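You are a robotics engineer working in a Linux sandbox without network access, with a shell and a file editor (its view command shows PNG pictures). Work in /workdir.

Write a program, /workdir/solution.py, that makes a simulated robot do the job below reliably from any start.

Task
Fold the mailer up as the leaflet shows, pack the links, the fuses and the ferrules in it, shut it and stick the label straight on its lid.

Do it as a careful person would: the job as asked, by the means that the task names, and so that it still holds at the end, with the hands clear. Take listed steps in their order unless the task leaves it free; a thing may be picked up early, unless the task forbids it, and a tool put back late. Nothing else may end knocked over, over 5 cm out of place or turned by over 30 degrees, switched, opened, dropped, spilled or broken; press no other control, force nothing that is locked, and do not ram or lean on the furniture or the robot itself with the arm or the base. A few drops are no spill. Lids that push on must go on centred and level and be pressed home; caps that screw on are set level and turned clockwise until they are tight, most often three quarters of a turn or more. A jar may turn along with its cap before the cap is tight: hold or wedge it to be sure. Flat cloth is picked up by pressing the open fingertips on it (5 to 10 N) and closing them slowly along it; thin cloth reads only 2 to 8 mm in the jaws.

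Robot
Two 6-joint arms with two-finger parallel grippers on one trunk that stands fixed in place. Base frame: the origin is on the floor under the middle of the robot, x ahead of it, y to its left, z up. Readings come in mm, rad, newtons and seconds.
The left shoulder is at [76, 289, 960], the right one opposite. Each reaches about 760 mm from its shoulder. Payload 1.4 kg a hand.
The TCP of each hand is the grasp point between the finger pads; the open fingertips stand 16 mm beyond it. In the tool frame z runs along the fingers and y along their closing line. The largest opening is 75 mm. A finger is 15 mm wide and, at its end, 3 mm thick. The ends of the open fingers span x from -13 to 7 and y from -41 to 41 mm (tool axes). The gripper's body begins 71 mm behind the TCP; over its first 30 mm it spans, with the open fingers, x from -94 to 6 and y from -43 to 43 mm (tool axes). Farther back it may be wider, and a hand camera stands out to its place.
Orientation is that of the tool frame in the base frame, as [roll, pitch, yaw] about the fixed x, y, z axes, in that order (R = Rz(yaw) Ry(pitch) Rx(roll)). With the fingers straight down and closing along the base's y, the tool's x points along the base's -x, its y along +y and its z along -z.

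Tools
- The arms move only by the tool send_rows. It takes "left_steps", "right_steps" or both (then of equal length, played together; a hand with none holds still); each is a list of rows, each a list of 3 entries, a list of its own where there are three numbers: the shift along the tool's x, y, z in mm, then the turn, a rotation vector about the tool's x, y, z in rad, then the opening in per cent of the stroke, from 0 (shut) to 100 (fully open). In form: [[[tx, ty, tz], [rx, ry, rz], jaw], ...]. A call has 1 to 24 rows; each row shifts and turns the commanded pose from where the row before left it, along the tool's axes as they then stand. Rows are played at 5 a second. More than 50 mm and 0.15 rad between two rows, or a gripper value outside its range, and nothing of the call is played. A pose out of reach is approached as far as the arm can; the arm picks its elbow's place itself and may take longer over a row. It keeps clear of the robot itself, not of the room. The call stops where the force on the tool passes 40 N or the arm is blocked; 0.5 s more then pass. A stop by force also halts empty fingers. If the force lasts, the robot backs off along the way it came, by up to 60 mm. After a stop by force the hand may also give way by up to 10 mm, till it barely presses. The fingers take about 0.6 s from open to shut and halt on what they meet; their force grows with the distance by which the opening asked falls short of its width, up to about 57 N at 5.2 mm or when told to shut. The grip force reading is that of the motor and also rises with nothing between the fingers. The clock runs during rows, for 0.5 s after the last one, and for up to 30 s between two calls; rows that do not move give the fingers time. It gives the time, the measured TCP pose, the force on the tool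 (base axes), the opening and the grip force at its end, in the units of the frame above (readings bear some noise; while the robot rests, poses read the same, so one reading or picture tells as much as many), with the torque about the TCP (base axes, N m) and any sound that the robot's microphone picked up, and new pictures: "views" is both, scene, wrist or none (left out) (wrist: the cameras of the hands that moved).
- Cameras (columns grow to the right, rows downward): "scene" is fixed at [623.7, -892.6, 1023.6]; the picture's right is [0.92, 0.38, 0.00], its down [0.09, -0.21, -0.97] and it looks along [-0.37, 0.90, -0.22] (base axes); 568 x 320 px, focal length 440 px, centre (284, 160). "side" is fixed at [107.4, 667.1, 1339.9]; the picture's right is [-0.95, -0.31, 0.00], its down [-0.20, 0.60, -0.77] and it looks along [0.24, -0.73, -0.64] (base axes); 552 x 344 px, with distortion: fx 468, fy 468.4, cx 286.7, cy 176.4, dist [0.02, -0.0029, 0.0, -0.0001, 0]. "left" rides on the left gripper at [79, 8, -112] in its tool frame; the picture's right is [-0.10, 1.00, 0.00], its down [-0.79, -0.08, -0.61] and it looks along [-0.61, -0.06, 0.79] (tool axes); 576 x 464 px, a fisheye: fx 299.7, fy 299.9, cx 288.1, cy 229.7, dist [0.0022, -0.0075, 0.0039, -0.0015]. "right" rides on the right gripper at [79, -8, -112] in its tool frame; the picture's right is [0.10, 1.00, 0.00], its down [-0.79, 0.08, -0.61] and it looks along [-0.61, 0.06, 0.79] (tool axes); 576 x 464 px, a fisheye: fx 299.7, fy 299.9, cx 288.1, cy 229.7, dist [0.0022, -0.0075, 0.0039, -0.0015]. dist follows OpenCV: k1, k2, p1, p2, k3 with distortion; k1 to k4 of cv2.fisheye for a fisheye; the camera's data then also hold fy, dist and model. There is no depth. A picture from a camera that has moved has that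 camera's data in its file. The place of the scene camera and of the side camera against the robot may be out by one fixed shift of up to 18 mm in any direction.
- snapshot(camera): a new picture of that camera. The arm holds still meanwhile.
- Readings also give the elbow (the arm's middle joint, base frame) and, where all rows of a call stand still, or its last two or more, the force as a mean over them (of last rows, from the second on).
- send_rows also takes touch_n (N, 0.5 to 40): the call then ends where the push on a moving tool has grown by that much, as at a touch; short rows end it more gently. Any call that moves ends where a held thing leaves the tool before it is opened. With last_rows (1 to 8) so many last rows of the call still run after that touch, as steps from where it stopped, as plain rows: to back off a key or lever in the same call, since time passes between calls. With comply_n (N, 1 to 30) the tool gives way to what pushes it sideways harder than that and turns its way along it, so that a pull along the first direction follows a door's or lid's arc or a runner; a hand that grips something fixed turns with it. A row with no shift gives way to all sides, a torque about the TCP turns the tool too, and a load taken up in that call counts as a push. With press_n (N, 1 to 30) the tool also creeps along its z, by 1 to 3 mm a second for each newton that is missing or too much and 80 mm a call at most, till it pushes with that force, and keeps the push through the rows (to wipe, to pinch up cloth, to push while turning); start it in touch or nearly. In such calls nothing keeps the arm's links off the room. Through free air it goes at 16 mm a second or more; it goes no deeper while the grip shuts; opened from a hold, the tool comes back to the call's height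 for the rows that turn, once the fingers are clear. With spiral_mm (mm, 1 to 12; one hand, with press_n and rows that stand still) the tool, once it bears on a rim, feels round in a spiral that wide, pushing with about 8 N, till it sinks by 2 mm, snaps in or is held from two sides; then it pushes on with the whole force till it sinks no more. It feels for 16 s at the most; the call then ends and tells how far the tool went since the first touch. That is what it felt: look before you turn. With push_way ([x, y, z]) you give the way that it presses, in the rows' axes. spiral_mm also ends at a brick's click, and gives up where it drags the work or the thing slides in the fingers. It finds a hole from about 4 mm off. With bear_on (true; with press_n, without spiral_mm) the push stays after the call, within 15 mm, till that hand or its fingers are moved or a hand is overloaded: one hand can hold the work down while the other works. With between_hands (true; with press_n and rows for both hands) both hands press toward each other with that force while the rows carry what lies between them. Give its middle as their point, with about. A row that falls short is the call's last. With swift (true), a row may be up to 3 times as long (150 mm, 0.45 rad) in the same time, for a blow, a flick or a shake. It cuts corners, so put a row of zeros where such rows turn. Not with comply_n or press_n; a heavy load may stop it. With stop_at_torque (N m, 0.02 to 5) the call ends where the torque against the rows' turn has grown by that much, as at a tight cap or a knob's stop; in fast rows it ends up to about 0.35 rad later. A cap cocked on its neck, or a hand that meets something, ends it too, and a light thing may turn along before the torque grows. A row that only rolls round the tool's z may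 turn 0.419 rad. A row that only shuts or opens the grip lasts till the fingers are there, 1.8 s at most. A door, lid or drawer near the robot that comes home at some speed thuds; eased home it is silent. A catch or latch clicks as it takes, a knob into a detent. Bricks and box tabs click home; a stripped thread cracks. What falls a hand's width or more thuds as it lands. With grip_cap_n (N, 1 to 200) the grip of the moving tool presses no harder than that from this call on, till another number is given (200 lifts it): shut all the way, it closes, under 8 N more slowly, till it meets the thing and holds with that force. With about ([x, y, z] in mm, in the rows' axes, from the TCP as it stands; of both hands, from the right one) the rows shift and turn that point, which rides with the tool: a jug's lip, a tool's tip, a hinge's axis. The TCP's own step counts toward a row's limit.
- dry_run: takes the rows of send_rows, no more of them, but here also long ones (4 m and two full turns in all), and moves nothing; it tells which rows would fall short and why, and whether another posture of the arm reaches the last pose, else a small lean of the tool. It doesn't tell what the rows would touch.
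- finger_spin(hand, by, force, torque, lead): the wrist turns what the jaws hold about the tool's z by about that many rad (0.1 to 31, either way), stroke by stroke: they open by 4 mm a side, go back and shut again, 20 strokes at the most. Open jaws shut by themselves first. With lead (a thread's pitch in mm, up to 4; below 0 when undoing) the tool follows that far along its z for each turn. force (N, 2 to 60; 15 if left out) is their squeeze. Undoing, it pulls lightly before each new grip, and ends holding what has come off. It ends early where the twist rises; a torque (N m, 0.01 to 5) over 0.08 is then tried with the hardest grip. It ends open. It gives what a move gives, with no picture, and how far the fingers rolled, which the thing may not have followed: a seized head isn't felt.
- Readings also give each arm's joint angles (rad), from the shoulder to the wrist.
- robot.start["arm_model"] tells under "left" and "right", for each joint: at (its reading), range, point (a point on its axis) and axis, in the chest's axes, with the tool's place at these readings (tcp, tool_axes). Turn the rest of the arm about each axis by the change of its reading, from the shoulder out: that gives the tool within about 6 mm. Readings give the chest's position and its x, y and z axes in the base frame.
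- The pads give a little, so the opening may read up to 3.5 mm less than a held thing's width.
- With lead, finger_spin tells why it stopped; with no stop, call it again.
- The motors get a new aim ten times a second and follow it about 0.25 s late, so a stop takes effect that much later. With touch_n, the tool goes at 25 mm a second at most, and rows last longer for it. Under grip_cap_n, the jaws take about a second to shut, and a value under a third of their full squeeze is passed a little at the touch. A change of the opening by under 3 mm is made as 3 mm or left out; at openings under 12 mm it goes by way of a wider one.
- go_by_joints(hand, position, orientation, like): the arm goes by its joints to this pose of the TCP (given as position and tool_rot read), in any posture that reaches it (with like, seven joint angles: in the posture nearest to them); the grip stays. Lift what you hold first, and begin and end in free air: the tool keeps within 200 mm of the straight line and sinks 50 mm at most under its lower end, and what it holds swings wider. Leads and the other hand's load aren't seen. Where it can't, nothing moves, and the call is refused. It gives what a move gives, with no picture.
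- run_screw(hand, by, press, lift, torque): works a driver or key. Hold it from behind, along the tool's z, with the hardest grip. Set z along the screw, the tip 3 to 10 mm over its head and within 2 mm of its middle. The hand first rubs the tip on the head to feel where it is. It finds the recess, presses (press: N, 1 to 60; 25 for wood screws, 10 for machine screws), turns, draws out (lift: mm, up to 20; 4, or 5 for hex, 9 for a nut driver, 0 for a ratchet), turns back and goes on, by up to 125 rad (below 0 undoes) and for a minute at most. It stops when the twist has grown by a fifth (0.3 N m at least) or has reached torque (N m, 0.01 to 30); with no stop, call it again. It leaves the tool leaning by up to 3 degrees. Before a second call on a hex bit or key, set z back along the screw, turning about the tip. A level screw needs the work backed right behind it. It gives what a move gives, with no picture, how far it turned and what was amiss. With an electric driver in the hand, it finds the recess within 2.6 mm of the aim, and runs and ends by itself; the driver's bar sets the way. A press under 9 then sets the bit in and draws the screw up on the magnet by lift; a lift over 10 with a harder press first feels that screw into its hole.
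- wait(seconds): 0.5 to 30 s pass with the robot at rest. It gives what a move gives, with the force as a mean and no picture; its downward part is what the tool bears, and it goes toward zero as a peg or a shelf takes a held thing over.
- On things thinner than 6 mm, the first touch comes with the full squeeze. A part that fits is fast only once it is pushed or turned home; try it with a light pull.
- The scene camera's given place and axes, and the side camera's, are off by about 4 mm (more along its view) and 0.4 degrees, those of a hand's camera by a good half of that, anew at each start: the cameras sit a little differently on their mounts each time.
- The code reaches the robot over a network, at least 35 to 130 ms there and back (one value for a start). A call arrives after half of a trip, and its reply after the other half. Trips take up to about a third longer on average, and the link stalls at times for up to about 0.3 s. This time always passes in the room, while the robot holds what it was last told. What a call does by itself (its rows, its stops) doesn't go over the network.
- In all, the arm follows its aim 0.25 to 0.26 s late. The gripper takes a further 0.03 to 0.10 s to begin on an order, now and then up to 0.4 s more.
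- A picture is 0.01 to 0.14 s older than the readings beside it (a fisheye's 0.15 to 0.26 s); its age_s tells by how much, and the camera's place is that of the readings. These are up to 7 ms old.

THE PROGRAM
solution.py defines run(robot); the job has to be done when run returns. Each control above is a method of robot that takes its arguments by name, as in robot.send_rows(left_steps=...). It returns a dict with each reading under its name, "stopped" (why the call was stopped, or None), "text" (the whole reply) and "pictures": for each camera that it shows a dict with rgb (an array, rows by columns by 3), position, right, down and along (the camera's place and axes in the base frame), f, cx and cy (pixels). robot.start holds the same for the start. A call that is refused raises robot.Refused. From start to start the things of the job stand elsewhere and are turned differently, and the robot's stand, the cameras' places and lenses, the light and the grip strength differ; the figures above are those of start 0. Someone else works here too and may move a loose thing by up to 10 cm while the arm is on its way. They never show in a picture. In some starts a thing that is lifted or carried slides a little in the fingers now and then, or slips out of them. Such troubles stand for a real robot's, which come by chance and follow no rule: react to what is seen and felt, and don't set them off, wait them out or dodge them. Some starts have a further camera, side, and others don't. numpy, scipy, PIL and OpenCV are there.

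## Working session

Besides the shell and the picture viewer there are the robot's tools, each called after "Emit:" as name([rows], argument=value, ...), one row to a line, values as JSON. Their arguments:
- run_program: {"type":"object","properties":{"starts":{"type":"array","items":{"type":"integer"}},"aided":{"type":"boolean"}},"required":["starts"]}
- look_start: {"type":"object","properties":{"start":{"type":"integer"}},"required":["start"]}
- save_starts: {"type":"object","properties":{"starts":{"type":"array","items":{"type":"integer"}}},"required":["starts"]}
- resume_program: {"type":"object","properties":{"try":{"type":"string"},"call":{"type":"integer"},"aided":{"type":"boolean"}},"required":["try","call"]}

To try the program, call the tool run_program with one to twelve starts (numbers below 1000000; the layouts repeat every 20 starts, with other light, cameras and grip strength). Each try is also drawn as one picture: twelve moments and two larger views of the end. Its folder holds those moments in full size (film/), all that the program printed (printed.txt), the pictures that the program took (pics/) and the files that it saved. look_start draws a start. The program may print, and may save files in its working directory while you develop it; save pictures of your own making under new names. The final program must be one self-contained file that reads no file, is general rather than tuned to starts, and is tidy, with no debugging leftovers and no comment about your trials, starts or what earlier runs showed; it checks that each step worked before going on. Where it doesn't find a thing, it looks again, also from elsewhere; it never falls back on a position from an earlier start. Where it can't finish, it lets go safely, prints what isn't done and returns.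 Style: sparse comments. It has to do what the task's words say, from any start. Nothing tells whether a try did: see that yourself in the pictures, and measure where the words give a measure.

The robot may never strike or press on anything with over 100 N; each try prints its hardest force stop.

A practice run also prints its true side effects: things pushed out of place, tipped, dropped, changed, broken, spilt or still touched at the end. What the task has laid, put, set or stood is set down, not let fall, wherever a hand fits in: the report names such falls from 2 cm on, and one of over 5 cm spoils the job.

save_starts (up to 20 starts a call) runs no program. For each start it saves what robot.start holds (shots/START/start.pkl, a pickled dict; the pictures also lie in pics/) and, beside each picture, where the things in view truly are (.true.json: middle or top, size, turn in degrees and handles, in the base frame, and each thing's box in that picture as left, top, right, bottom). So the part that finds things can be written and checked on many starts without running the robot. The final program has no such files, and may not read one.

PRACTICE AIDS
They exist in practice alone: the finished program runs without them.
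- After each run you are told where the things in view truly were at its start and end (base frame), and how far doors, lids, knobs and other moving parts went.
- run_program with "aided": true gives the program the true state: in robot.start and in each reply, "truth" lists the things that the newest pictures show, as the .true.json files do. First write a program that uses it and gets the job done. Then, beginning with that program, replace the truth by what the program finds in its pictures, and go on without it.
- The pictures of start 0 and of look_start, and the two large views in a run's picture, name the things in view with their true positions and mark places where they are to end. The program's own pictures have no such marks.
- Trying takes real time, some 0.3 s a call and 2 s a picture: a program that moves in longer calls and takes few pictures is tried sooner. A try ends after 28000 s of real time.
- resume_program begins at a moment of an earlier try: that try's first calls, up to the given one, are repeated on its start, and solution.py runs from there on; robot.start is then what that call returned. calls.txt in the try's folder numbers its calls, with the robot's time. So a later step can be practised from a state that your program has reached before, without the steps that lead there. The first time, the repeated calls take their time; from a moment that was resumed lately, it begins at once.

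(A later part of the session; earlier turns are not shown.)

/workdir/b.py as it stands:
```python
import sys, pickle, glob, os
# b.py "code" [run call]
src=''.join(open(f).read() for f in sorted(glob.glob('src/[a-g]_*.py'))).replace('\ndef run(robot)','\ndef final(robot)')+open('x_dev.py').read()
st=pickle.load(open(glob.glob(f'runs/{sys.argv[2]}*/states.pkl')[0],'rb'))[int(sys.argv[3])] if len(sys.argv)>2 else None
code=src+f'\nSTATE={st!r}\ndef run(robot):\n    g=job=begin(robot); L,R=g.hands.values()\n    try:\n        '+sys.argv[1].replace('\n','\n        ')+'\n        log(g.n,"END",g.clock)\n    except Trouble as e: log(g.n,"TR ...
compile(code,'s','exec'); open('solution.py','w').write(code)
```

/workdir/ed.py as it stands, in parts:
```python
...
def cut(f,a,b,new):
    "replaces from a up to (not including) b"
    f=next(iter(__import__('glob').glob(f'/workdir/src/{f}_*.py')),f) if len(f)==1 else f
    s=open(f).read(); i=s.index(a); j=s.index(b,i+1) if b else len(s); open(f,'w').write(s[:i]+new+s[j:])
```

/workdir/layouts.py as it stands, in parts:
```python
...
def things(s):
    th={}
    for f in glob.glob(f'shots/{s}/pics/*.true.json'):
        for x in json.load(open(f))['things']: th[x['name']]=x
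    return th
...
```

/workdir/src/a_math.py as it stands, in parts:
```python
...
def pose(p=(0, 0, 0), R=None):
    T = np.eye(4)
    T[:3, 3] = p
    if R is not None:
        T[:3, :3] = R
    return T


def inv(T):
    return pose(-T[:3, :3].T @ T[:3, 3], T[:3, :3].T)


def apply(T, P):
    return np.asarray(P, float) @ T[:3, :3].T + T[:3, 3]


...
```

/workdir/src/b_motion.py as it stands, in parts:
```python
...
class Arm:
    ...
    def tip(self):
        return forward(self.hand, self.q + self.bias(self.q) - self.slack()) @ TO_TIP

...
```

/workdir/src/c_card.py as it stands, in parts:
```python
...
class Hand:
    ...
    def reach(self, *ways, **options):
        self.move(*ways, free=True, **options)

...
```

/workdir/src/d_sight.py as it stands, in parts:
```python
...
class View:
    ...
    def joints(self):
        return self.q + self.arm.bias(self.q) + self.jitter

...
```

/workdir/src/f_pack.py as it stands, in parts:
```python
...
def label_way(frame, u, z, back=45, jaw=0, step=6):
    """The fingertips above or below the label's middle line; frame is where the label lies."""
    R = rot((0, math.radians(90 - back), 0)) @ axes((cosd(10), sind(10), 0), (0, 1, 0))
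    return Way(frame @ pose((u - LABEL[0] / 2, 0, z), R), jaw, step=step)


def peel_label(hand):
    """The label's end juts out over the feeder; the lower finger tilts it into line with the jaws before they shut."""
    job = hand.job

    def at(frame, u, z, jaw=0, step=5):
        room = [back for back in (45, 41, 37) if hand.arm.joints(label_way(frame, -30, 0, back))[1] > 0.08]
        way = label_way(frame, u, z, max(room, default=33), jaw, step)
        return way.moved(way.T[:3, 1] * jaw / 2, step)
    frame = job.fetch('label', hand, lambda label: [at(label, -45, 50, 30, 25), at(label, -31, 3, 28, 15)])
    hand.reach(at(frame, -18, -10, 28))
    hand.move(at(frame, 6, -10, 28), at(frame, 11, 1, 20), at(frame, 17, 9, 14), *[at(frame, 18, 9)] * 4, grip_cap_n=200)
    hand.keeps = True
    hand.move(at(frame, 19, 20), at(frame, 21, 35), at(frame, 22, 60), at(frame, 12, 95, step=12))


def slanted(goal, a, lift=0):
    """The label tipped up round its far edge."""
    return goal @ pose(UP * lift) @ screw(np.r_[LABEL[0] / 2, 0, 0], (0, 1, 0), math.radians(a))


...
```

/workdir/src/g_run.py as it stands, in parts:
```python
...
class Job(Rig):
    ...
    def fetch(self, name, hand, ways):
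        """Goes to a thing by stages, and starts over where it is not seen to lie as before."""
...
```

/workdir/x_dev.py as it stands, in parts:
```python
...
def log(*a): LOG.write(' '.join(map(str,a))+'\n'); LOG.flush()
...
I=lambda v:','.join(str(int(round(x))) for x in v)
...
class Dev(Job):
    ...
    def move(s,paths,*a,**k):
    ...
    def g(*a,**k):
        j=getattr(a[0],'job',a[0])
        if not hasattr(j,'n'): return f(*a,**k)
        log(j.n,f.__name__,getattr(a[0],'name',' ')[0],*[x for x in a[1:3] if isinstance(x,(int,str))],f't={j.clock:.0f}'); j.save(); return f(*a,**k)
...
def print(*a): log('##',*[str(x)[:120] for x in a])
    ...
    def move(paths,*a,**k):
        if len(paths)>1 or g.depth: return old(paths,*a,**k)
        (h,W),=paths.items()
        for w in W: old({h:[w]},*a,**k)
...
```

```bash
cd /workdir && cat x_dev.py; cat an.py; cat lg.sh; cat ed.py; cat see.py
```

```text
import pickle, time, sys, copy
np.set_printoptions(precision=1,suppress=True,linewidth=170)
LOG=open('log.txt','w')
def log(*a): LOG.write(' '.join(map(str,a))+'\n'); LOG.flush()
def short(n): return n.replace('left ','L').replace('right ','R').replace(' wall','').replace('wall ','').replace(' ear','E').replace('lid ','').replace(' flap','')
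I=lambda v:','.join(str(int(round(x))) for x in v)
def plain(job):
    d={k:v for k,v in vars(job).items() if k not in ('robot','arms','hands','sight','states','looks','spots','move','seen')}
    return pickle.dumps((d,{h:{**vars(a),'aim':tuple(a.aim)} for h,a in job.arms.items()},{k:v for k,v in vars(job.sight).items() if k not in('arms','doubt','seen')}))
def unplain(cls,state,robot=None):
    d,A,S=pickle.loads(state); s=cls.__new__(cls); vars(s).update(d); s.robot=robot; s.arms={}; s.states={}; s.looks=[]; s.spots=[]
    for h,v in A.items(): a=s.arms[h]=Arm.__new__(Arm); a.adrift=True; vars(a).update(v); a.aim=Way(*a.aim)
    s.hands={h:Hand(s,h) for h in HANDS}; s.sight=Sight(s.arms.values()); vars(s.sight).update(S); return s
PICS=[]
class Tap:
    "counts calls, keeps truth"
    def __init__(s,robot): s.r=robot; s.start=robot.start; s.Refused=robot.Refused; s.job=None
    def __getattr__(s,name):
        def f(**k):
            j=s.job
            if j.film and name=='send_rows': k['views']=j.film
            r=getattr(s.r,name)(**k); j.n+=1; j.clock=r.get('clock',j.clock)
            if name=='snapshot' and k['camera'] in HANDS: p=r['pictures'][k['camera']]; PICS.append({**p,'rgb':cv2.imencode('.png',p['rgb'])[1]})
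            for t in r.get('truth',[]): j.true[t['name']]=t; j.fresh[t['name']]=j.n
            for l in r.get('text','').split('\n'):
                if re.search('leant|heard|stopped in|out of reach',l): log('  !',j.n,re.sub(r'out of reach, approached as far as the arm can: row \d+|the arm would ','',l)[:110])
            return r
        return f
class Dev(Job):
    def __init__(s,robot):
        s.n=0; s.clock=0; s.true={t['name']:t for t in robot.start.get('truth',[])}; s.fresh={}; s.states={}; s.looks=[]; s.spots=[]; s.gauge=None; s.told={}; s.film=None; s.loud=0; s.fix=1; s.depth=0
        super().__init__(robot)
    def keeping_aims(s,*a): r=super().keeping_aims(*a); s.fit=r or 0; return r
    def save(s): s.states[s.n]=plain(s)
    def dump(s): pickle.dump(s.states,open('states.pkl','wb')); pickle.dump(s.looks,open('looks.pkl','wb')); pickle.dump(s.spots,open('spots.pkl','wb'))
    def move(s,paths,*a,**k):
        f=sys._getframe(1)
        while f.f_code.co_name in ('move','reach'): f=f.f_back
        s.depth+=1
        try: super().move(paths,*a,**k)
        finally:
            s.depth-=1
            if not s.depth:
                s.save()
                if s.loud: log(' ',s.n,f.f_code.co_name,*[f"{h[0]} e{I(inv(s.box)[:3,:3]@gap(s.aim(h).T,s.arms[h].tip())[:3]*(1,SIDE[h],1))} F{I(s.arms[h].force)} w{s.arms[h].width:.0f}" for h in paths],s.changes() if s.film else '')
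    def wait(s,t): super().wait(t); s.save()
    def true_box(s): m=s.true['mailer']; return flat(*m['centre'][:2],721.4,math.radians(m['yaw']+90))
    def true_angles(s): return np.array([s.true.get('mailer '+n,{}).get('now',0) for n in CREASES])
    def changes(s):
        txt=''
        if not s.true: return txt
        B=s.true_box(); d=np.r_[B[:2,3],math.degrees(yaw_of(B)),s.true['mailer']['tilt'] or 0]
        if abs(d-s.told.get('box',0)).max()>2.5: txt+=' box'+I(d); s.told['box']=d
        for n,a in zip(CREASES,s.true_angles()):
            if abs(a-s.told.get(n,0))>2.5: txt+=f' {short(n)}={a:.0f}'; s.told[n]=a
        for n in THINGS:
            t=s.true.get(n)
            if t:
                d=np.r_[t['centre'],t['yaw'],t['tilt'] or 0]
                rel=np.r_[apply(inv(B),t['centre']),t['yaw']-math.degrees(yaw_of(B)),d[4]]; s.told.setdefault(n+'r',rel)
                if abs(d-s.told.setdefault(n,d)).max()>3 and abs(rel-s.told[n+'r']).max()>2: txt+=f' {n}@'+I(rel); s.told[n]=d; s.told[n+'r']=rel
        return txt
    def survey(s):
        super().survey(); s.save()
        if s.true:
            s.gauge=s.box@inv(s.true_box())
            log(s.n,'surveyed',s.changes(),'gauge',I(gap(s.true_box(),s.box)*(1,1,1,57,57,57)),*[n[0:2]+I((s.things[n][:3,3]-apply(s.gauge,s.true[n]['centre']))[:2]) for n in THINGS])
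    def spot(s,name,hand,*a):
        before=plain(s); r=super().spot(name,hand,*a); t=s.true.get(name); s.save()
        if t and s.gauge is not None:
            s.spots.append(dict(name=name,hand=hand.name,before=before,pic=PICS[-1],true=t))
            log(' ',s.n,'spot',name,r is not None and I(np.r_[r[:3,3]-apply(s.gauge,t['centre']),(math.degrees(yaw_of(r))-t['yaw']+90*(name=='label')+90)%180-90]),s.changes())
        else: log(' ',s.n,'spot',name,r is not None and I(r[:3,3]))
        return r
    def look(s,expected=None,slid=6,strict=True,earlier=()):
        k=dict(slid=slid,strict=strict)
        before,n,t=plain(s),s.n,time.process_time(); s.sight.margins={}
        try: super().look(expected,earlier=earlier,**k)
        finally:
            t=time.process_time()-t; txt=''; m=s.n
            if s.true:
                s.robot.snapshot(camera='scene'); A=s.true_angles(); B=s.gauge@s.true_box(); e=gap(B,s.box)[[0,1,5]]*(1,1,57.3)
                txt=s.changes()+' | e'+I(e)+(f' FIT{s.fit:.2f}' if s.fit<.3 else ''); ok=np.array([s.fresh.get('mailer '+c,0)>=n for c in CREASES])
                for c,name in enumerate(CREASES):
                    d=s.sight.angles[c]-A[c]; mg=s.sight.margins.get(name)
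                    if mg is not None or (abs(d)>5 and ok[c]): txt+=f" {short(name)}{d:+.0f}"+(f'({mg:.0f})' if mg is not None else '')+('' if ok[c] else '?')
                    if abs(d)>6 and ok[c] and s.fix: s.sight.angles[c]=A[c]; txt+='!'
                if (norm(e[:2])>9 or abs(e[2])>4) and s.fix: s.sight.put(B); txt+=' PLACE!'
                s.looks.append(dict(pics=PICS[-2:],n=n,m=m,before=before,expected=expected,k=k,angles=A,fresh=ok,box=B,true=copy.deepcopy(s.true)))
            else: txt=f' fit{s.fit:.2f} box'+I(s.sight.place*(1,1,57.3))+''.join(f' {short(c)}={s.angles[c]:.0f}({g:.0f})' for c,g in s.sight.margins.items())
            log(f' {m} look'+txt+(f' {t:.0f}s' if t>4 else '')); s.save()
def traced(f):
    def g(*a,**k):
        j=getattr(a[0],'job',a[0])
        if not hasattr(j,'n'): return f(*a,**k)
        log(j.n,f.__name__,getattr(a[0],'name',' ')[0],*[x for x in a[1:3] if isinstance(x,(int,str))],f't={j.clock:.0f}'); j.save(); return f(*a,**k)
    return g
for name in 'drag slide crease_walls raise_back_wall raise_front_wall grip_front_wall fold_ear trim_back_wall stand_side roll_side latch_side pack grip_lid fold_tuck fold_wing shut_lid peel_label lay_label lies_inside withdraw'.split():
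    if name in globals(): globals()[name]=traced(globals()[name])
def print(*a): log('##',*[str(x)[:120] for x in a])
def begin(robot):
    tap=Tap(robot); job=tap.job=unplain(Dev,STATE,tap) if STATE else Dev(tap); return job
def stepwise(g,film='both'):
    "every way a call of its own, with pictures"
    g.film=film; g.loud=1; old=g.move
    def move(paths,*a,**k):
        if len(paths)>1 or g.depth: return old(paths,*a,**k)
        (h,W),=paths.items()
        for w in W: old({h:[w]},*a,**k)
    g.move=move
def snap(g,tag,hands=HANDS):
    before=plain(g); g.views(hands)
    if g.true: g.robot.snapshot(camera='scene')
    for h,p in zip(hands,PICS[-len(hands):]): g.spots.append(dict(name=tag,hand=h,before=before,pic=p,true=copy.deepcopy(g.true.get('label'))))
    t=g.true.get('label')
    if t: log(' ',g.n,'snap',tag,'label-tip',I(inv(g.box)[:3,:3]@(apply(g.gauge,t['centre'])-g.arms[LEFT].tip()[:3,3])),'yaw',t['yaw'],'tilt',t['tilt'],f'w{g.arms[LEFT].width:.1f}')
def whole(job, first=0):
    if not first: job.survey()
    for _, *step in STEPS[first:]: job.attempt(*step)
if 'lay_label' in globals():
    _lay=lay_label
    def lay_label(hand,slipped):
        g=hand.job
        if not hasattr(g,'n'): return _lay(hand,slipped)
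        log(' turned',round(slipped*57.3,1))
        if g.true: snap(g,'hover',[RIGHT]); pass
        _lay(hand,slipped); g.film=None; g.loud=0
def tabtrace(g,hand,every=2):
    "latch sweeps in short calls, with the tab's true place"
    g.film='scene' if hand.name==RIGHT else 'both'; old=g.move
    def move(paths,*a,**k):
        if g.depth: return old(paths,*a,**k)
        (h,W),=paths.items()
        for i in range(0,len(W),every):
            old({h:W[i:i+every]},*a,**k)
            o,t,n=[g.true[f'mailer {h} {p}']['now'] for p in ('outer wall','wall top','inner wall')]; p=on_inner_wall(o,t,n,69)[0]+1.4*across(o+t+n+90)
            log(g.n,f'o{o:.1f} t{t:.0f} i{n:.0f} foot v{p[1]:.1f} z{p[2]:.1f} tip',I(hand.local()),'palm',I(hand.local(PALM)),f'w{hand.arm.width:.1f} F',I(hand.arm.force),g.changes().split(' R')[0][:20])
    g.move=move
# an.py N: anomalies of the last N runs
import sys,glob,re
for d in sorted(glob.glob('/workdir/runs/*'))[-int(sys.argv[1]):]:
    L=[re.sub(r'\s+',' ',l.strip()) for l in open(d+'/log.txt')]; out=[]; last={}; step=''; n=0; keep=0
    for l in L:
        m=re.match(r'\d+ (\w+) .*t=\d+',l)
        if m: step=re.sub(r' t=\d+','',l); n=0; continue
        l=re.sub(r' [LR](top|inner)[+-][5-7]\b(?!\()','',l)
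        exp=re.findall(r'(\w+)([+-]\d+)\((\d+)\)(\??)',l); n+=bool(exp); why=''
        if re.search('##|TROUBLE|Error|leant|limit|out of reach|blocked|thud',l): why='!'; keep=0
        elif exp and n>1 and not re.search('trim|crease|stand_side|shut',step): why='again'
        elif any(abs(int(e))>11 and not q for _,e,_,q in exp): why='est'
        elif ' spot ' in l and ('False' in l or max(map(abs,map(int,re.search(r'spot \w+ (\S+)',l).group(1).split(','))))>10): why='spot'
        elif (e:=re.search(r'\| e(\S+)',l)) and max(map(abs,map(int,e.group(1).split(","))))>9: why="place"
        elif re.search(r'FIT(-|0\.[01])',l): why='fit'
        if why: out.append(f'[{step}] {l[:150]}')
        for k,v in re.findall(r'(links|fuses|ferrules|label)@(\S+)',l): last[k]=v
        for k,v in re.findall(r'\b(tuck|[LR]wing|[LR]frontE|[LR]backE|[LR]inner)=(\d+)',l):
            if re.search(k+r'[+-]\d+\(',l): last.setdefault(k,[]).append(v)
    print('==',d[14:],L[-1][:40],*[f"{k}:{v if isinstance(v,str) else '/'.join(v)}" for k,v in last.items()])
    for o in out[:14]: print('  ',o)
# lg.sh [n runs] [pattern]
for d in $(ls -d runs/* | tail -${1:-1}); do echo "== ${d#runs/}"; grep -E "${2:-.}" $d/log.txt | tr -s ' ' | cut -c1-${3:-190}; done
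def sub(f,a,b,n=1):
    f=next(iter(__import__('glob').glob(f'/workdir/src/{f}_*.py')),f) if len(f)==1 else f
    s=open(f).read(); assert s.count(a)>=1,(f,a); assert n==0 or s.count(a)==1,('many',f,a); open(f,'w').write(s.replace(a,b))
def cut(f,a,b,new):
    "replaces from a up to (not including) b"
    f=next(iter(__import__('glob').glob(f'/workdir/src/{f}_*.py')),f) if len(f)==1 else f
    s=open(f).read(); i=s.index(a); j=s.index(b,i+1) if b else len(s); open(f,'w').write(s[:i]+new+s[j:])
# dev: loads the code base and draws overlays
import glob,sys,pickle,json,time
from scipy.linalg import block_diag
exec(''.join(open(f).read() for f in sorted(glob.glob('/workdir/src/[a-g]_*.py'))))
np.set_printoptions(precision=1,suppress=True,linewidth=170)
def truth(s): return {t['name']:t for f in glob.glob(f'/workdir/shots/{s}/pics/*.true.json') for t in json.load(open(f))['things']}
def overlay(S,v,k=1.5,gain=1):
    im=cv2.resize(np.uint8(np.clip(v.lens['rgb'][...,::-1]*float(gain),0,255)),None,fx=k,fy=k,interpolation=cv2.INTER_CUBIC); e=Edges(v,S.frames(),S.angles); m,sh=e.match(np.hypot(1,1.2*e.per_mm))
    for c in cv2.findContours(np.uint8(cv2.resize(v.free,None,fx=k,fy=k)<5000),cv2.RETR_LIST,1)[0]: cv2.polylines(im,[c],True,(255,120,0))
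    for p,s,i in zip(e.at,sh,e.inner): cv2.circle(im,tuple(np.int32(((p+.5)*k-.5)*8)),10,((0,255,255) if i else (0,255,0)) if s>.3 else (0,0,255),-1,cv2.LINE_AA,3)
    return im
def sheet(ims,cols=3,out='/workdir/v/a.png'):
    ims=list(ims)
    while len(ims)%cols: ims.append(ims[0]*0)
    cv2.imwrite(out,np.vstack([np.hstack(ims[i:i+cols]) for i in range(0,len(ims),cols)]))
import os
exec(open('/workdir/x_dev.py').read().replace("LOG=open('log.txt','w')","LOG=sys.stdout").replace('def print','def _print'))
def picture(run,n,hand):
    f=f'{run}/pics/{n:03d}_{hand}'; d=json.load(open(f+'.json')); d['rgb']=cv2.imread(f+'.png')[...,::-1].copy(); return d
def pictures(run): return sorted((int(os.path.basename(f).split('_')[0]),f.split('_')[-1][:-4]) for f in glob.glob(run+'/pics/*.png'))
def looks(run):
    "yields record, job before the look, views"
    P=pictures(run); T=[(a[0],b[0]) for a,b,c in zip(P,P[1:],P[2:]) if (a[1],b[1],c[1])==('left','right','scene') and a[0]]
    for rec in pickle.load(open(run+'/looks.pkl','rb')):
        j=unplain(Dev,rec['before'])
        if 'pics' in rec: pics=[{**p,'rgb':cv2.imdecode(p['rgb'],1)} for p in rec['pics']]
        else: pics=[picture(run,n,h) for n,h in zip(T.pop(0),HANDS)]
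        yield rec,j,(lambda j=j,pics=pics:[View(j.arms[h],p,j.arms.values()) for h,p in zip(HANDS,pics)])
def spots(run):
    for rec in pickle.load(open(run+'/spots.pkl','rb')):
        j=unplain(Dev,rec['before']); p=rec['pic']; p={**p,'rgb':cv2.imdecode(p['rgb'],1)}
        yield rec,j,View(j.arms[rec['hand']],p,j.arms.values())
def show(v,T=None,size=None,z=0):
    im=np.uint8(v.lens['rgb'][...,::-1]).copy()
    for c in cv2.findContours(np.uint8(v.free<5000),cv2.RETR_LIST,1)[0]: cv2.polylines(im,[c],True,(255,120,0))
    if T is not None: [cv2.circle(im,tuple(p),10,(0,255,255),-1,cv2.LINE_AA,3) for p in np.int32(v.pixels(apply(inv(v.camera())@T,border(size,0)+UP*z))*8)]
    return im
```

```bash
cd /workdir && ls runs | tail -12; ./lg.sh 4; grep -n "" runs/119_start73/log.txt | tail -30 | cut -c1-200
```

```text
119_start75
119_start76
119_start78
119_start79
120_start71
121_start71
122_start71
123_start73
124_start73
125_start73
126_start73
127_start73
== 124_start73
[5]
 418 run l e1,1,3 F-2,-1,2 w27 
 419 run l e0,1,0 F-1,-1,-2 w24 
 420 run l e-2,1,0 F-1,0,-2 w20 label@43,364,79,-89,0
 421 run l e-2,1,2 F-1,-1,-4 w17 
 422 run l e3,0,4 F-1,1,-1 w14 label@49,364,85,-89,0
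 423 run l e2,2,6 F0,1,1 w0 label@44,364,74,-86,2
 424 run l e2,2,6 F-1,0,0 w0 
 425 run l e2,1,6 F-1,1,-2 w0 
425 END 791.8
== 125_start73
 418 run l e7,1,11 F0,-1,2 w0 label@81,364,74,-65,0
 419 run l e1,1,6 F0,0,-4 w0 
in tool -25,-29,113 -65.0 0
419 END 789.6
== 126_start73
 418 run l e4,2,4 F1,-1,-1 w0 label@52,365,87,-88,16
 419 run l e2,1,6 F1,-1,-3 w0 label@35,363,161,-88,47
in tool -8,-4,21 -88.0 47
419 END 789.7
== 127_start73
 418 run l e6,1,9 F-1,0,1 w0 label@49,364,83,-89,2
 419 run l e2,2,6 F0,-1,-3 w0 label@30,364,150,-88,47
in tool -8,-3,23 -88.0 47
419 END 789.5
113:437 peel_label l t=817
114:  439 spot label 1,1,0,0 
115:  ! 441 left hand  (row 5: joint 6 at its end (1 is at the shoulder); short by 14.0 mm and 0.105 rad)
116:  ! 442 left hand  (row 1: joint 6 at its end (1 is at the shoulder); short by 19.0 mm and 0.14 rad)
117:  ! 443 left hand  (row 1: joint 6 at its end (1 is at the shoulder); short by 20.0 mm and 0.14 rad)
118:  444 spot label 3,1,0,0 
119:  ! 445 left hand  (row 1: joint 6 at its end (1 is at the shoulder); short by 15.0 mm and 0.07 rad)
120:  ! 446 left hand  (row 1: joint 6 at its end (1 is at the shoulder); short by 27.0 mm and 0.122 rad)
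121:## Trying again: left hand out of reach, approached as far as the arm can: row 1 (row 1: joint 6 at its end (1 is at the shoulder); short
122:446 withdraw l t=828
123:  ! 448 left hand  (row 3: joint 6 at its end (1 is at the shoulder); short by 10.0 mm and 0.017 rad)
124:  ! 449 left hand  (row 1: joint 6 at its end (1 is at the shoulder); short by 9.0 mm and 0.017 rad)
125:451 withdraw r t=835
126: 460 look | e0,1,0 Rtop+7 Rinner-7
127:462 peel_label l t=845
128:  ! 463 left hand  (row 11: joint 6 at its end (1 is at the shoulder); short by 7.0 mm and 0.035 rad)
129:  ! 464 left hand  (row 1: joint 6 at its end (1 is at the shoulder); short by 22.0 mm and 0.122 rad)
130:  ! 465 left hand  (row 1: joint 6 at its end (1 is at the shoulder); short by 25.0 mm and 0.14 rad)
131:## Trying again: left hand out of reach, approached as far as the arm can: row 1 (row 1: joint 6 at its end (1 is at the shoulder); short
132:465 withdraw l t=850
133:  ! 467 left hand  (row 2: joint 6 at its end (1 is at the shoulder); short by 11.0 mm and 0.0 rad)
134:  ! 468 left hand  (row 1: joint 6 at its end (1 is at the shoulder); short by 10.0 mm and 0.017 rad)
135:  ! 469 left hand  (row 1: joint 6 at its end (1 is at the shoulder); short by 10.0 mm and 0.017 rad)
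136:471 withdraw r t=858
137: 480 look | e0,1,0 Rtop+7 Rinner-7
138:482 peel_label l t=867
139:  ! 483 left hand  (row 11: joint 6 at its end (1 is at the shoulder); short by 7.0 mm and 0.035 rad)
140:  ! 484 left hand  (row 1: joint 6 at its end (1 is at the shoulder); short by 22.0 mm and 0.122 rad)
141:  ! 485 left hand  (row 1: joint 6 at its end (1 is at the shoulder); short by 25.0 mm and 0.14 rad)
142:485 TROUBLE left hand out of reach, approached as far as the arm can: row 1 (row 1: joint 6 at its end (1 is at the shoulder); short by 25.0 mm and 0.14 rad)
```

```bash
cd /workdir && sed -n 330,489p src/d_sight.py
```

```text
        start = self.state(views)
        fit = self.track(views, expected, slid)
        if fit < 0.25:
            near = self.state(views)
            self.restore(views, start)
            self.shift(views, 112, 28)
            far = self.track(views, expected, 14)
            if far < max(fit + 0.1, 0.2):
                self.restore(views, near if fit > 0.05 else start)
                return fit
            fit = far
        self.settle()
        return fit

    def shift(self, views, far, turn):
        """Tries places all round for the one where most of the card's faces fall on brown."""
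        P = apply(inv(self.box()), each(self.frames()[FACE_PANEL], FACE_AT))
        for step in (14, 5):
            shifts = grid((-far, far + 1, step), (-far, far + 1, step))[:, None]
            tried = []
            for yaw in self.place[2] + np.radians(np.arange(-turn, turn + 0.1, step / 2)):
                moved = apply(flat(*self.place[:2], TABLE + HALF_CARD, yaw), P) + shifts
                score = sum(self.brownness(view, moved).sum(1) for view in views)
                tried.append((score.max(), *(self.place[:2] + shifts[score.argmax(), 0, :2]), yaw))
            self.place, far, turn = np.array(max(tried)[1:]), 15, 7.5

    @staticmethod
    def brownness(view, P):
        """1 where a point falls on brown, -1 where it falls on something else, 0 where it is hidden."""
        Q = apply(inv(view.camera()), P)
        at = view.pixels(Q)
        return (2 * view.cardness(at) - 1) * (view.at(view.free, at) > norm(Q, axis=-1))


CLEAR, FAINT = 0.47, 0.2
CARTON = np.array([76.0, 46.0, 16.0])
BOARD = TABLE + 9
PRINTED = 27.0
COLOURS = {'links': 2, 'fuses': 0, 'ferrules': 1}
LABEL = np.array([75.0, 55.0])
FEEDER_TOP = TABLE + 75
ANYWHERE = grid((275, 720, 7), (-600, 600, 7))
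NEARBY = grid((-42, 43, 6), (-42, 43, 6))
OUTWARD = np.repeat([(-1, 0, 0), (0, -1, 0), (1, 0, 0), (0, 1, 0)], 7, 0)


def tone_at(view, tone, P):
    Q = apply(inv(view.camera()), P)
    at = view.pixels(Q)
    return np.where(view.at(view.free, at) > norm(Q, axis=-1), view.at(tone, at), 0.5)


def border(size, *grows):
    """Points round a rectangle, at given distances outside it."""
    P = OUTWARD + np.cross(UP, OUTWARD) * np.tile(np.linspace(-0.86, 0.86, 7), 4)[:, None]
    return np.vstack([P * (size[0] / 2 + grow, size[1] / 2 + grow, 0) for grow in grows])


def best_fit(view, pattern, frame, shifts, turns):
    """A pattern lists tones and the points where they should be high; gives the pose that suits it best, and how well."""
    tried = []
    for turn in np.radians(turns):
        score = sum(tone_at(view, tone, apply(frame, shifts[:, None] + P @ rot(UP * turn).T)).mean(1) for tone, P in pattern)
        tried.append((score.max() - len(pattern) + 1, *shifts[score.argmax()], turn))
    score, *place = max(tried)
    return frame @ flat(*place), score


def polish(view, pattern, frame, steps=(3, 1.2, 0.5)):
    for step in steps:
        span = (-3 * step, 3.1 * step, step)
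        frame, score = best_fit(view, pattern, frame, grid(span, span), np.arange(*span))
    return frame, score


def find_patch(view, tone, size, plane, places, turn=90):
    """The pose of the rectangle in the plane in which the tone is high, and how clearly it shows (up to 1)."""
    pattern = (tone, border(size, -2, -5, -11)), (1 - tone, border(size, 2, 6))
    places = places[tone_at(view, tone, apply(plane, places)) > 0.7]
    if not len(places):
        return None, 0
    return polish(view, pattern, best_fit(view, pattern, plane, places[::len(places) // 1500 + 1], np.arange(-turn, turn, 15))[0])


def without_print(view, tone):
    size = 2 * int(np.clip(700 / (view.camera()[2, 3] - BOARD - CARTON[2]), 3, 8)) + 1
    return cv2.GaussianBlur(cv2.morphologyEx(tone.astype(np.float32), cv2.MORPH_CLOSE, np.ones((size, size))), (0, 0), 1)


def colour_tone(view, name):
    own, others = view.rgb[..., COLOURS[name]], np.delete(view.rgb, COLOURS[name], 2).max(2)
    return without_print(view, np.clip(((own - others) / (own + others + 15) - (0.22 if name == 'fuses' else 0.04)) / 0.12, 0, 1))


def fit_carton(view, tones, carton):
    """A carton has its own colour but for a strip of black print along its top; also tells if wood lies round it."""
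    own, wood, plain, printed = tones
    rim, half = border(CARTON, 0), UP * CARTON[2] / 2
    rays = apply(inv(carton), view.camera()[:3, 3]) - rim
    facing = np.sum(rays * OUTWARD, 1) / norm(rays, axis=1)
    coloured = np.vstack([border((CARTON[0], PRINTED), -2, -5) + half + (0, (PRINTED - CARTON[1]) / 2, 0)]
                         + [rim[facing > 0.25] + half * k for k in (-0.7, 0, 0.7)])
    strip = border((CARTON[0], CARTON[1] - PRINTED), -3, -7) + half + (0, PRINTED / 2, 0)
    around = border(CARTON, 2, 5) - half * np.tile(np.sign(facing), 2)[:, None]
    pattern = (own + 0.25 * plain, coloured), (0.5 + 0.25 * plain * (1 + printed), strip), (wood + 0.85 * plain, around)
    carton, score = polish(view, pattern, carton)
    return carton, score, tone_at(view, wood, apply(carton, around)).mean() > 0.3


def find_carton(view, name, before=None):
    """Looks on the board's level, and on the table's where no board shows round the carton."""
    own = colour_tone(view, name)
    wood = np.clip((view.brown - 0.05) / 0.06, 0, 1) * (1 - own)
    printed = without_print(view, np.clip(5 - 5.5 * view.light / (without_print(view, view.light) + 1), 0, 1))
    tones = own, wood, 1 - own - wood, printed
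    places = ANYWHERE if before is None else ANYWHERE[norm(ANYWHERE[:, :2] - before[:2, 3], axis=1) < 125]
    for ground in (BOARD, TABLE):
        patch = find_patch(view, own, (CARTON[0], PRINTED), pose(UP * (ground + CARTON[2])), places)[0]
        if patch is None:
            return None, 0
        guesses = [patch @ flat(0, 0, 0, turn) @ pose((0, (CARTON[1] - PRINTED) / 2, -CARTON[2] / 2)) for turn in (0, math.pi)]
        if before is not None:
            guesses.append(flat(*before[:2, 3], ground + CARTON[2] / 2, yaw_of(before)))
        carton, score, on_wood = max((fit_carton(view, tones, guess) for guess in guesses), key=lambda fit: fit[1])
        if on_wood:
            break
    return carton, score


def fit_label(view, white, tone, *where):
    """The label's pose, how clearly it and its print show, and how dark its surroundings are beside it."""
    label, score = find_patch(view, tone, LABEL, *where)
    if label is None:
        return None, 0, 0
    face = apply(label, grid((-30, 31, 2), (-20, 21, 2)))
    ink = tone_at(view, 1.5 - view.rgb.min(2) / (white + 1), face).mean() - 0.5
    light = white / (np.median(tone_at(view, white, face)) + 1)
    label = polish(view, ((light, border(LABEL, -1)), (1 - light, border(LABEL, 1))), label, (0.8, 0.3))[0]
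    return label, score * np.clip(ink / 0.04, 0, 1), 1 - np.percentile(tone_at(view, light, apply(label, border(LABEL, 5))), 30)


def find_label(view):
    """Looks for it on the dark feeder, in full light and in shade."""
    white = without_print(view, view.rgb.min(2))
    fits = [fit_label(view, white, np.clip(2.5 * white / bright - 1, 0, 1), pose(UP * FEEDER_TOP), ANYWHERE[ANYWHERE[:, 0] < 620])
            for bright in np.percentile(white, 99.7) * np.array([1, 0.72, 0.5])]
    return max(((label, score * min(dark / 0.55, 1)) for label, score, dark in fits), key=lambda fit: fit[1])


def label_near(view, near):
    """How far the label is turned from a pose in whose plane it should lie; None where it is not there."""
    white = without_print(view, view.rgb.min(2))
    bright = np.percentile(tone_at(view, white, apply(near, NEARBY * (0.6, 0.4, 0))), 85)
    plain = without_print(view, np.clip((0.14 - view.brown) / 0.05, 0, 1))
    label, score, _ = fit_label(view, white, np.clip(4 * white / bright - 2.4, 0, 1) * plain, near, NEARBY, 45)
    return yaw_of(inv(near) @ label) if score > CLEAR else None


def find_thing(view, name, before=None):
    return find_label(view) if name == 'label' else find_carton(view, name, before)
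```

```bash
cd /workdir && ls runs/124_start73/pics | head -40; ls runs/124_start73; cat mont.py; cat runs/124_start73/calls.txt | tail -14 | cut -c1-220
```

```text
467_left.json
467_left.png
467_scene.json
467_scene.png
468_left.json
468_left.png
468_scene.json
468_scene.png
469_left.json
469_left.png
469_scene.json
469_scene.png
470_left.json
470_left.png
470_scene.json
470_scene.png
471_left.json
471_left.png
471_scene.json
471_scene.png
472_left.json
472_left.png
472_scene.json
472_scene.png
473_left.json
473_left.png
473_scene.json
473_scene.png
474_left.json
474_left.png
474_scene.json
474_scene.png
calls.txt
film
film.png
log.txt
looks.pkl
pics
printed.txt
solution.py
spots.pkl
states.pkl
import sys, cv2, numpy as np
# usage: mont.py out cols scale [crop x0,y0,x1,y1|-] [rot] files...
out, cols, sc, crop, rot = sys.argv[1], int(sys.argv[2]), float(sys.argv[3]), sys.argv[4], int(sys.argv[5])
ims=[]
for f in sys.argv[6:]:
    im=cv2.imread(f)
    if crop!='-':
        x0,y0,x1,y1=map(int,crop.split(',')); im=im[y0:y1,x0:x1]
    if rot: im=im[::-1,::-1]
    im=cv2.resize(im,None,fx=sc,fy=sc,interpolation=cv2.INTER_CUBIC if sc>1 else cv2.INTER_AREA)
    cv2.putText(im,f.split('/')[-1][:-4],(3,12),0,0.4,(0,255,255),1)
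    ims.append(im)
h=max(i.shape[0] for i in ims); w=max(i.shape[1] for i in ims)
ims=[np.pad(i,((0,h-i.shape[0]),(0,w-i.shape[1]),(0,0))) for i in ims]
while len(ims)%cols: ims.append(np.zeros_like(ims[0]))
cv2.imwrite(out,np.vstack([np.hstack(ims[i:i+cols]) for i in range(0,len(ims),cols)]))
412 774.5 s send_rows
413 777.3 s send_rows
414 777.4 s snapshot
415 780.2 s send_rows
416 780.4 s snapshot
417 782.6 s send_rows
418 784.2 s send_rows
419 785.1 s send_rows
420 786.4 s send_rows
421 787.3 s send_rows
422 788.6 s send_rows
423 789.7 s send_rows
424 790.6 s send_rows
425 791.8 s send_rows
```

```bash
cd /workdir && python3 mont.py v/a.png 4 0.8 - 0 runs/124_start73/pics/*_left.png && python3 - <<'E'
import json
for n in (467,470,471,472):
    try: print(json.load(open(f'/workdir/runs/124_start73/pics/{n}_left.json')))
    except Exception as e: print(e)
E
```

```text
{'position': [321.0, 417.3, 899.2], 'right': [0.7344, -0.0881, 0.6731], 'down': [-0.3649, -0.8874, 0.2819], 'along': [0.5724, -0.4525, -0.6838], 'f': 299.7, 'cx': 288.1, 'cy': 229.7, 'fy': 299.9, 'dist': [0.0022, -0.0075, 0.0039, -0.0015], 'model': 'fisheye', 'age_s': 0.169}
{'position': [323.5, 417.8, 910.7], 'right': [0.7385, -0.0868, 0.6687], 'down': [-0.3622, -0.8875, 0.2849], 'along': [0.5687, -0.4526, -0.6869], 'f': 299.7, 'cx': 288.1, 'cy': 229.7, 'fy': 299.9, 'dist': [0.0022, -0.0075, 0.0039, -0.0015], 'model': 'fisheye', 'age_s': 0.169}
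{'position': [328.5, 417.5, 915.1], 'right': [0.7318, -0.0863, 0.6761], 'down': [-0.3649, -0.8874, 0.2816], 'along': [0.5757, -0.4528, -0.6809], 'f': 299.7, 'cx': 288.1, 'cy': 229.7, 'fy': 299.9, 'dist': [0.0022, -0.0075, 0.0039, -0.0015], 'model': 'fisheye', 'age_s': 0.194}
{'position': [322.0, 416.3, 909.9], 'right': [0.7257, -0.0893, 0.6823], 'down': [-0.3678, -0.8883, 0.2749], 'along': [0.5815, -0.4504, -0.6775], 'f': 299.7, 'cx': 288.1, 'cy': 229.7, 'fy': 299.9, 'dist': [0.0022, -0.0075, 0.0039, -0.0015], 'model': 'fisheye', 'age_s': 0.176}
```

View /workdir/v/a.png

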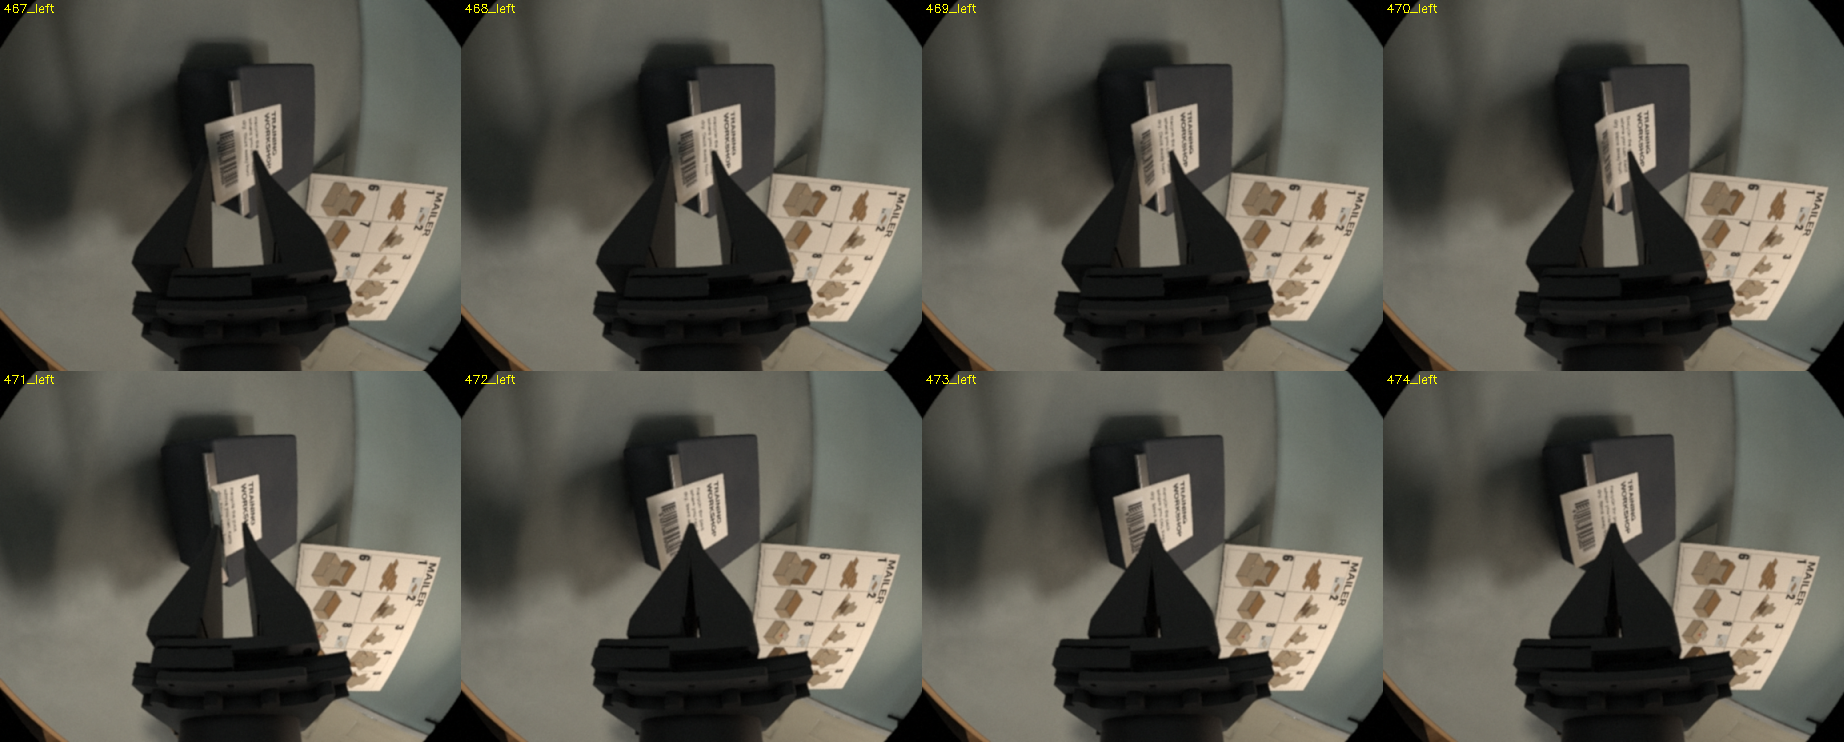

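```bash
cd /workdir && cp -r src old/src_127 && python3 - <<'E'
from ed import *
cut('f','def peel_label(hand):','def slanted(', '''def peel_label(hand):
    """The label's end juts out over the feeder; the lower finger tilts it into line with the jaws as they close by stages."""
    job = hand.job

    def at(frame, u, z, jaw=0, step=5):
        room = [back for back in (45, 41, 37) if hand.arm.joints(label_way(frame, -30, 0, back))[1] > 0.08]
        return label_way(frame, u, z, max(room, default=33), jaw, step)
    frame = job.fetch('label', hand, lambda label: [at(label, -34, 61, 30, 25), at(label, -21, 13, 28, 15)])
    for u, z, jaw in ((-12, 0, 52), (26, 0, 52), (22, 2, 38), (18.5, 3.5, 25), (16, 4.5, 14)):
        hand.reach(at(frame, u, z, jaw))
    hand.move(*[at(frame, 16, 4.5)] * 4, grip_cap_n=200)
    hand.keeps = True
    hand.move(at(frame, 17, 18), at(frame, 20, 35), at(frame, 22, 60), at(frame, 12, 95, step=12))


''')
E
cat > peel.sh <<'E'
# peel.sh du dz run call
python3 b.py "g.fix=0; g.film='both'; g.loud=1; old=g.fetch; g.fetch=lambda *a: old(*a)@pose(($1,0,$2))
peel_label(L)
t=g.true['label']; log('in tool',I(apply(inv(L.arm.tip()),apply(g.gauge,t['centre']))),t['yaw'],t['tilt'])" $3 $4
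E
grep -n "peel_label" runs/119_*/log.txt runs/116_start44/log.txt | awk -F: '!s[$1]++'; bash peel.sh 0 0 119_start73 412
```

```text
runs/119_start63/log.txt:104:402 peel_label l t=736
runs/119_start64/log.txt:105:406 peel_label l t=780
runs/119_start66/log.txt:115:435 peel_label l t=825
runs/119_start68/log.txt:98:384 peel_label l t=729
runs/119_start73/log.txt:105:412 peel_label l t=774
runs/119_start74/log.txt:101:393 peel_label l t=767
runs/119_start76/log.txt:102:398 peel_label l t=749
runs/119_start79/log.txt:111:423 peel_label l t=755
runs/116_start44/log.txt:104:405 peel_label l t=748
```

```bash
cd /workdir && cat > peel.sh <<'E'
# peel.sh du dz run call
python3 b.py "g.fix=0; g.film='both'; g.loud=1; g.fetch=lambda *a: g.things['label']@pose(($1,0,$2))
peel_label(L)
t=g.true['label']; log('in tool',I(apply(inv(L.arm.tip()),apply(g.gauge,t['centre']))),t['yaw'],t['tilt'])" $3 $4
E
bash peel.sh 0 0 119_start73 417
```

```text
(no output)
```

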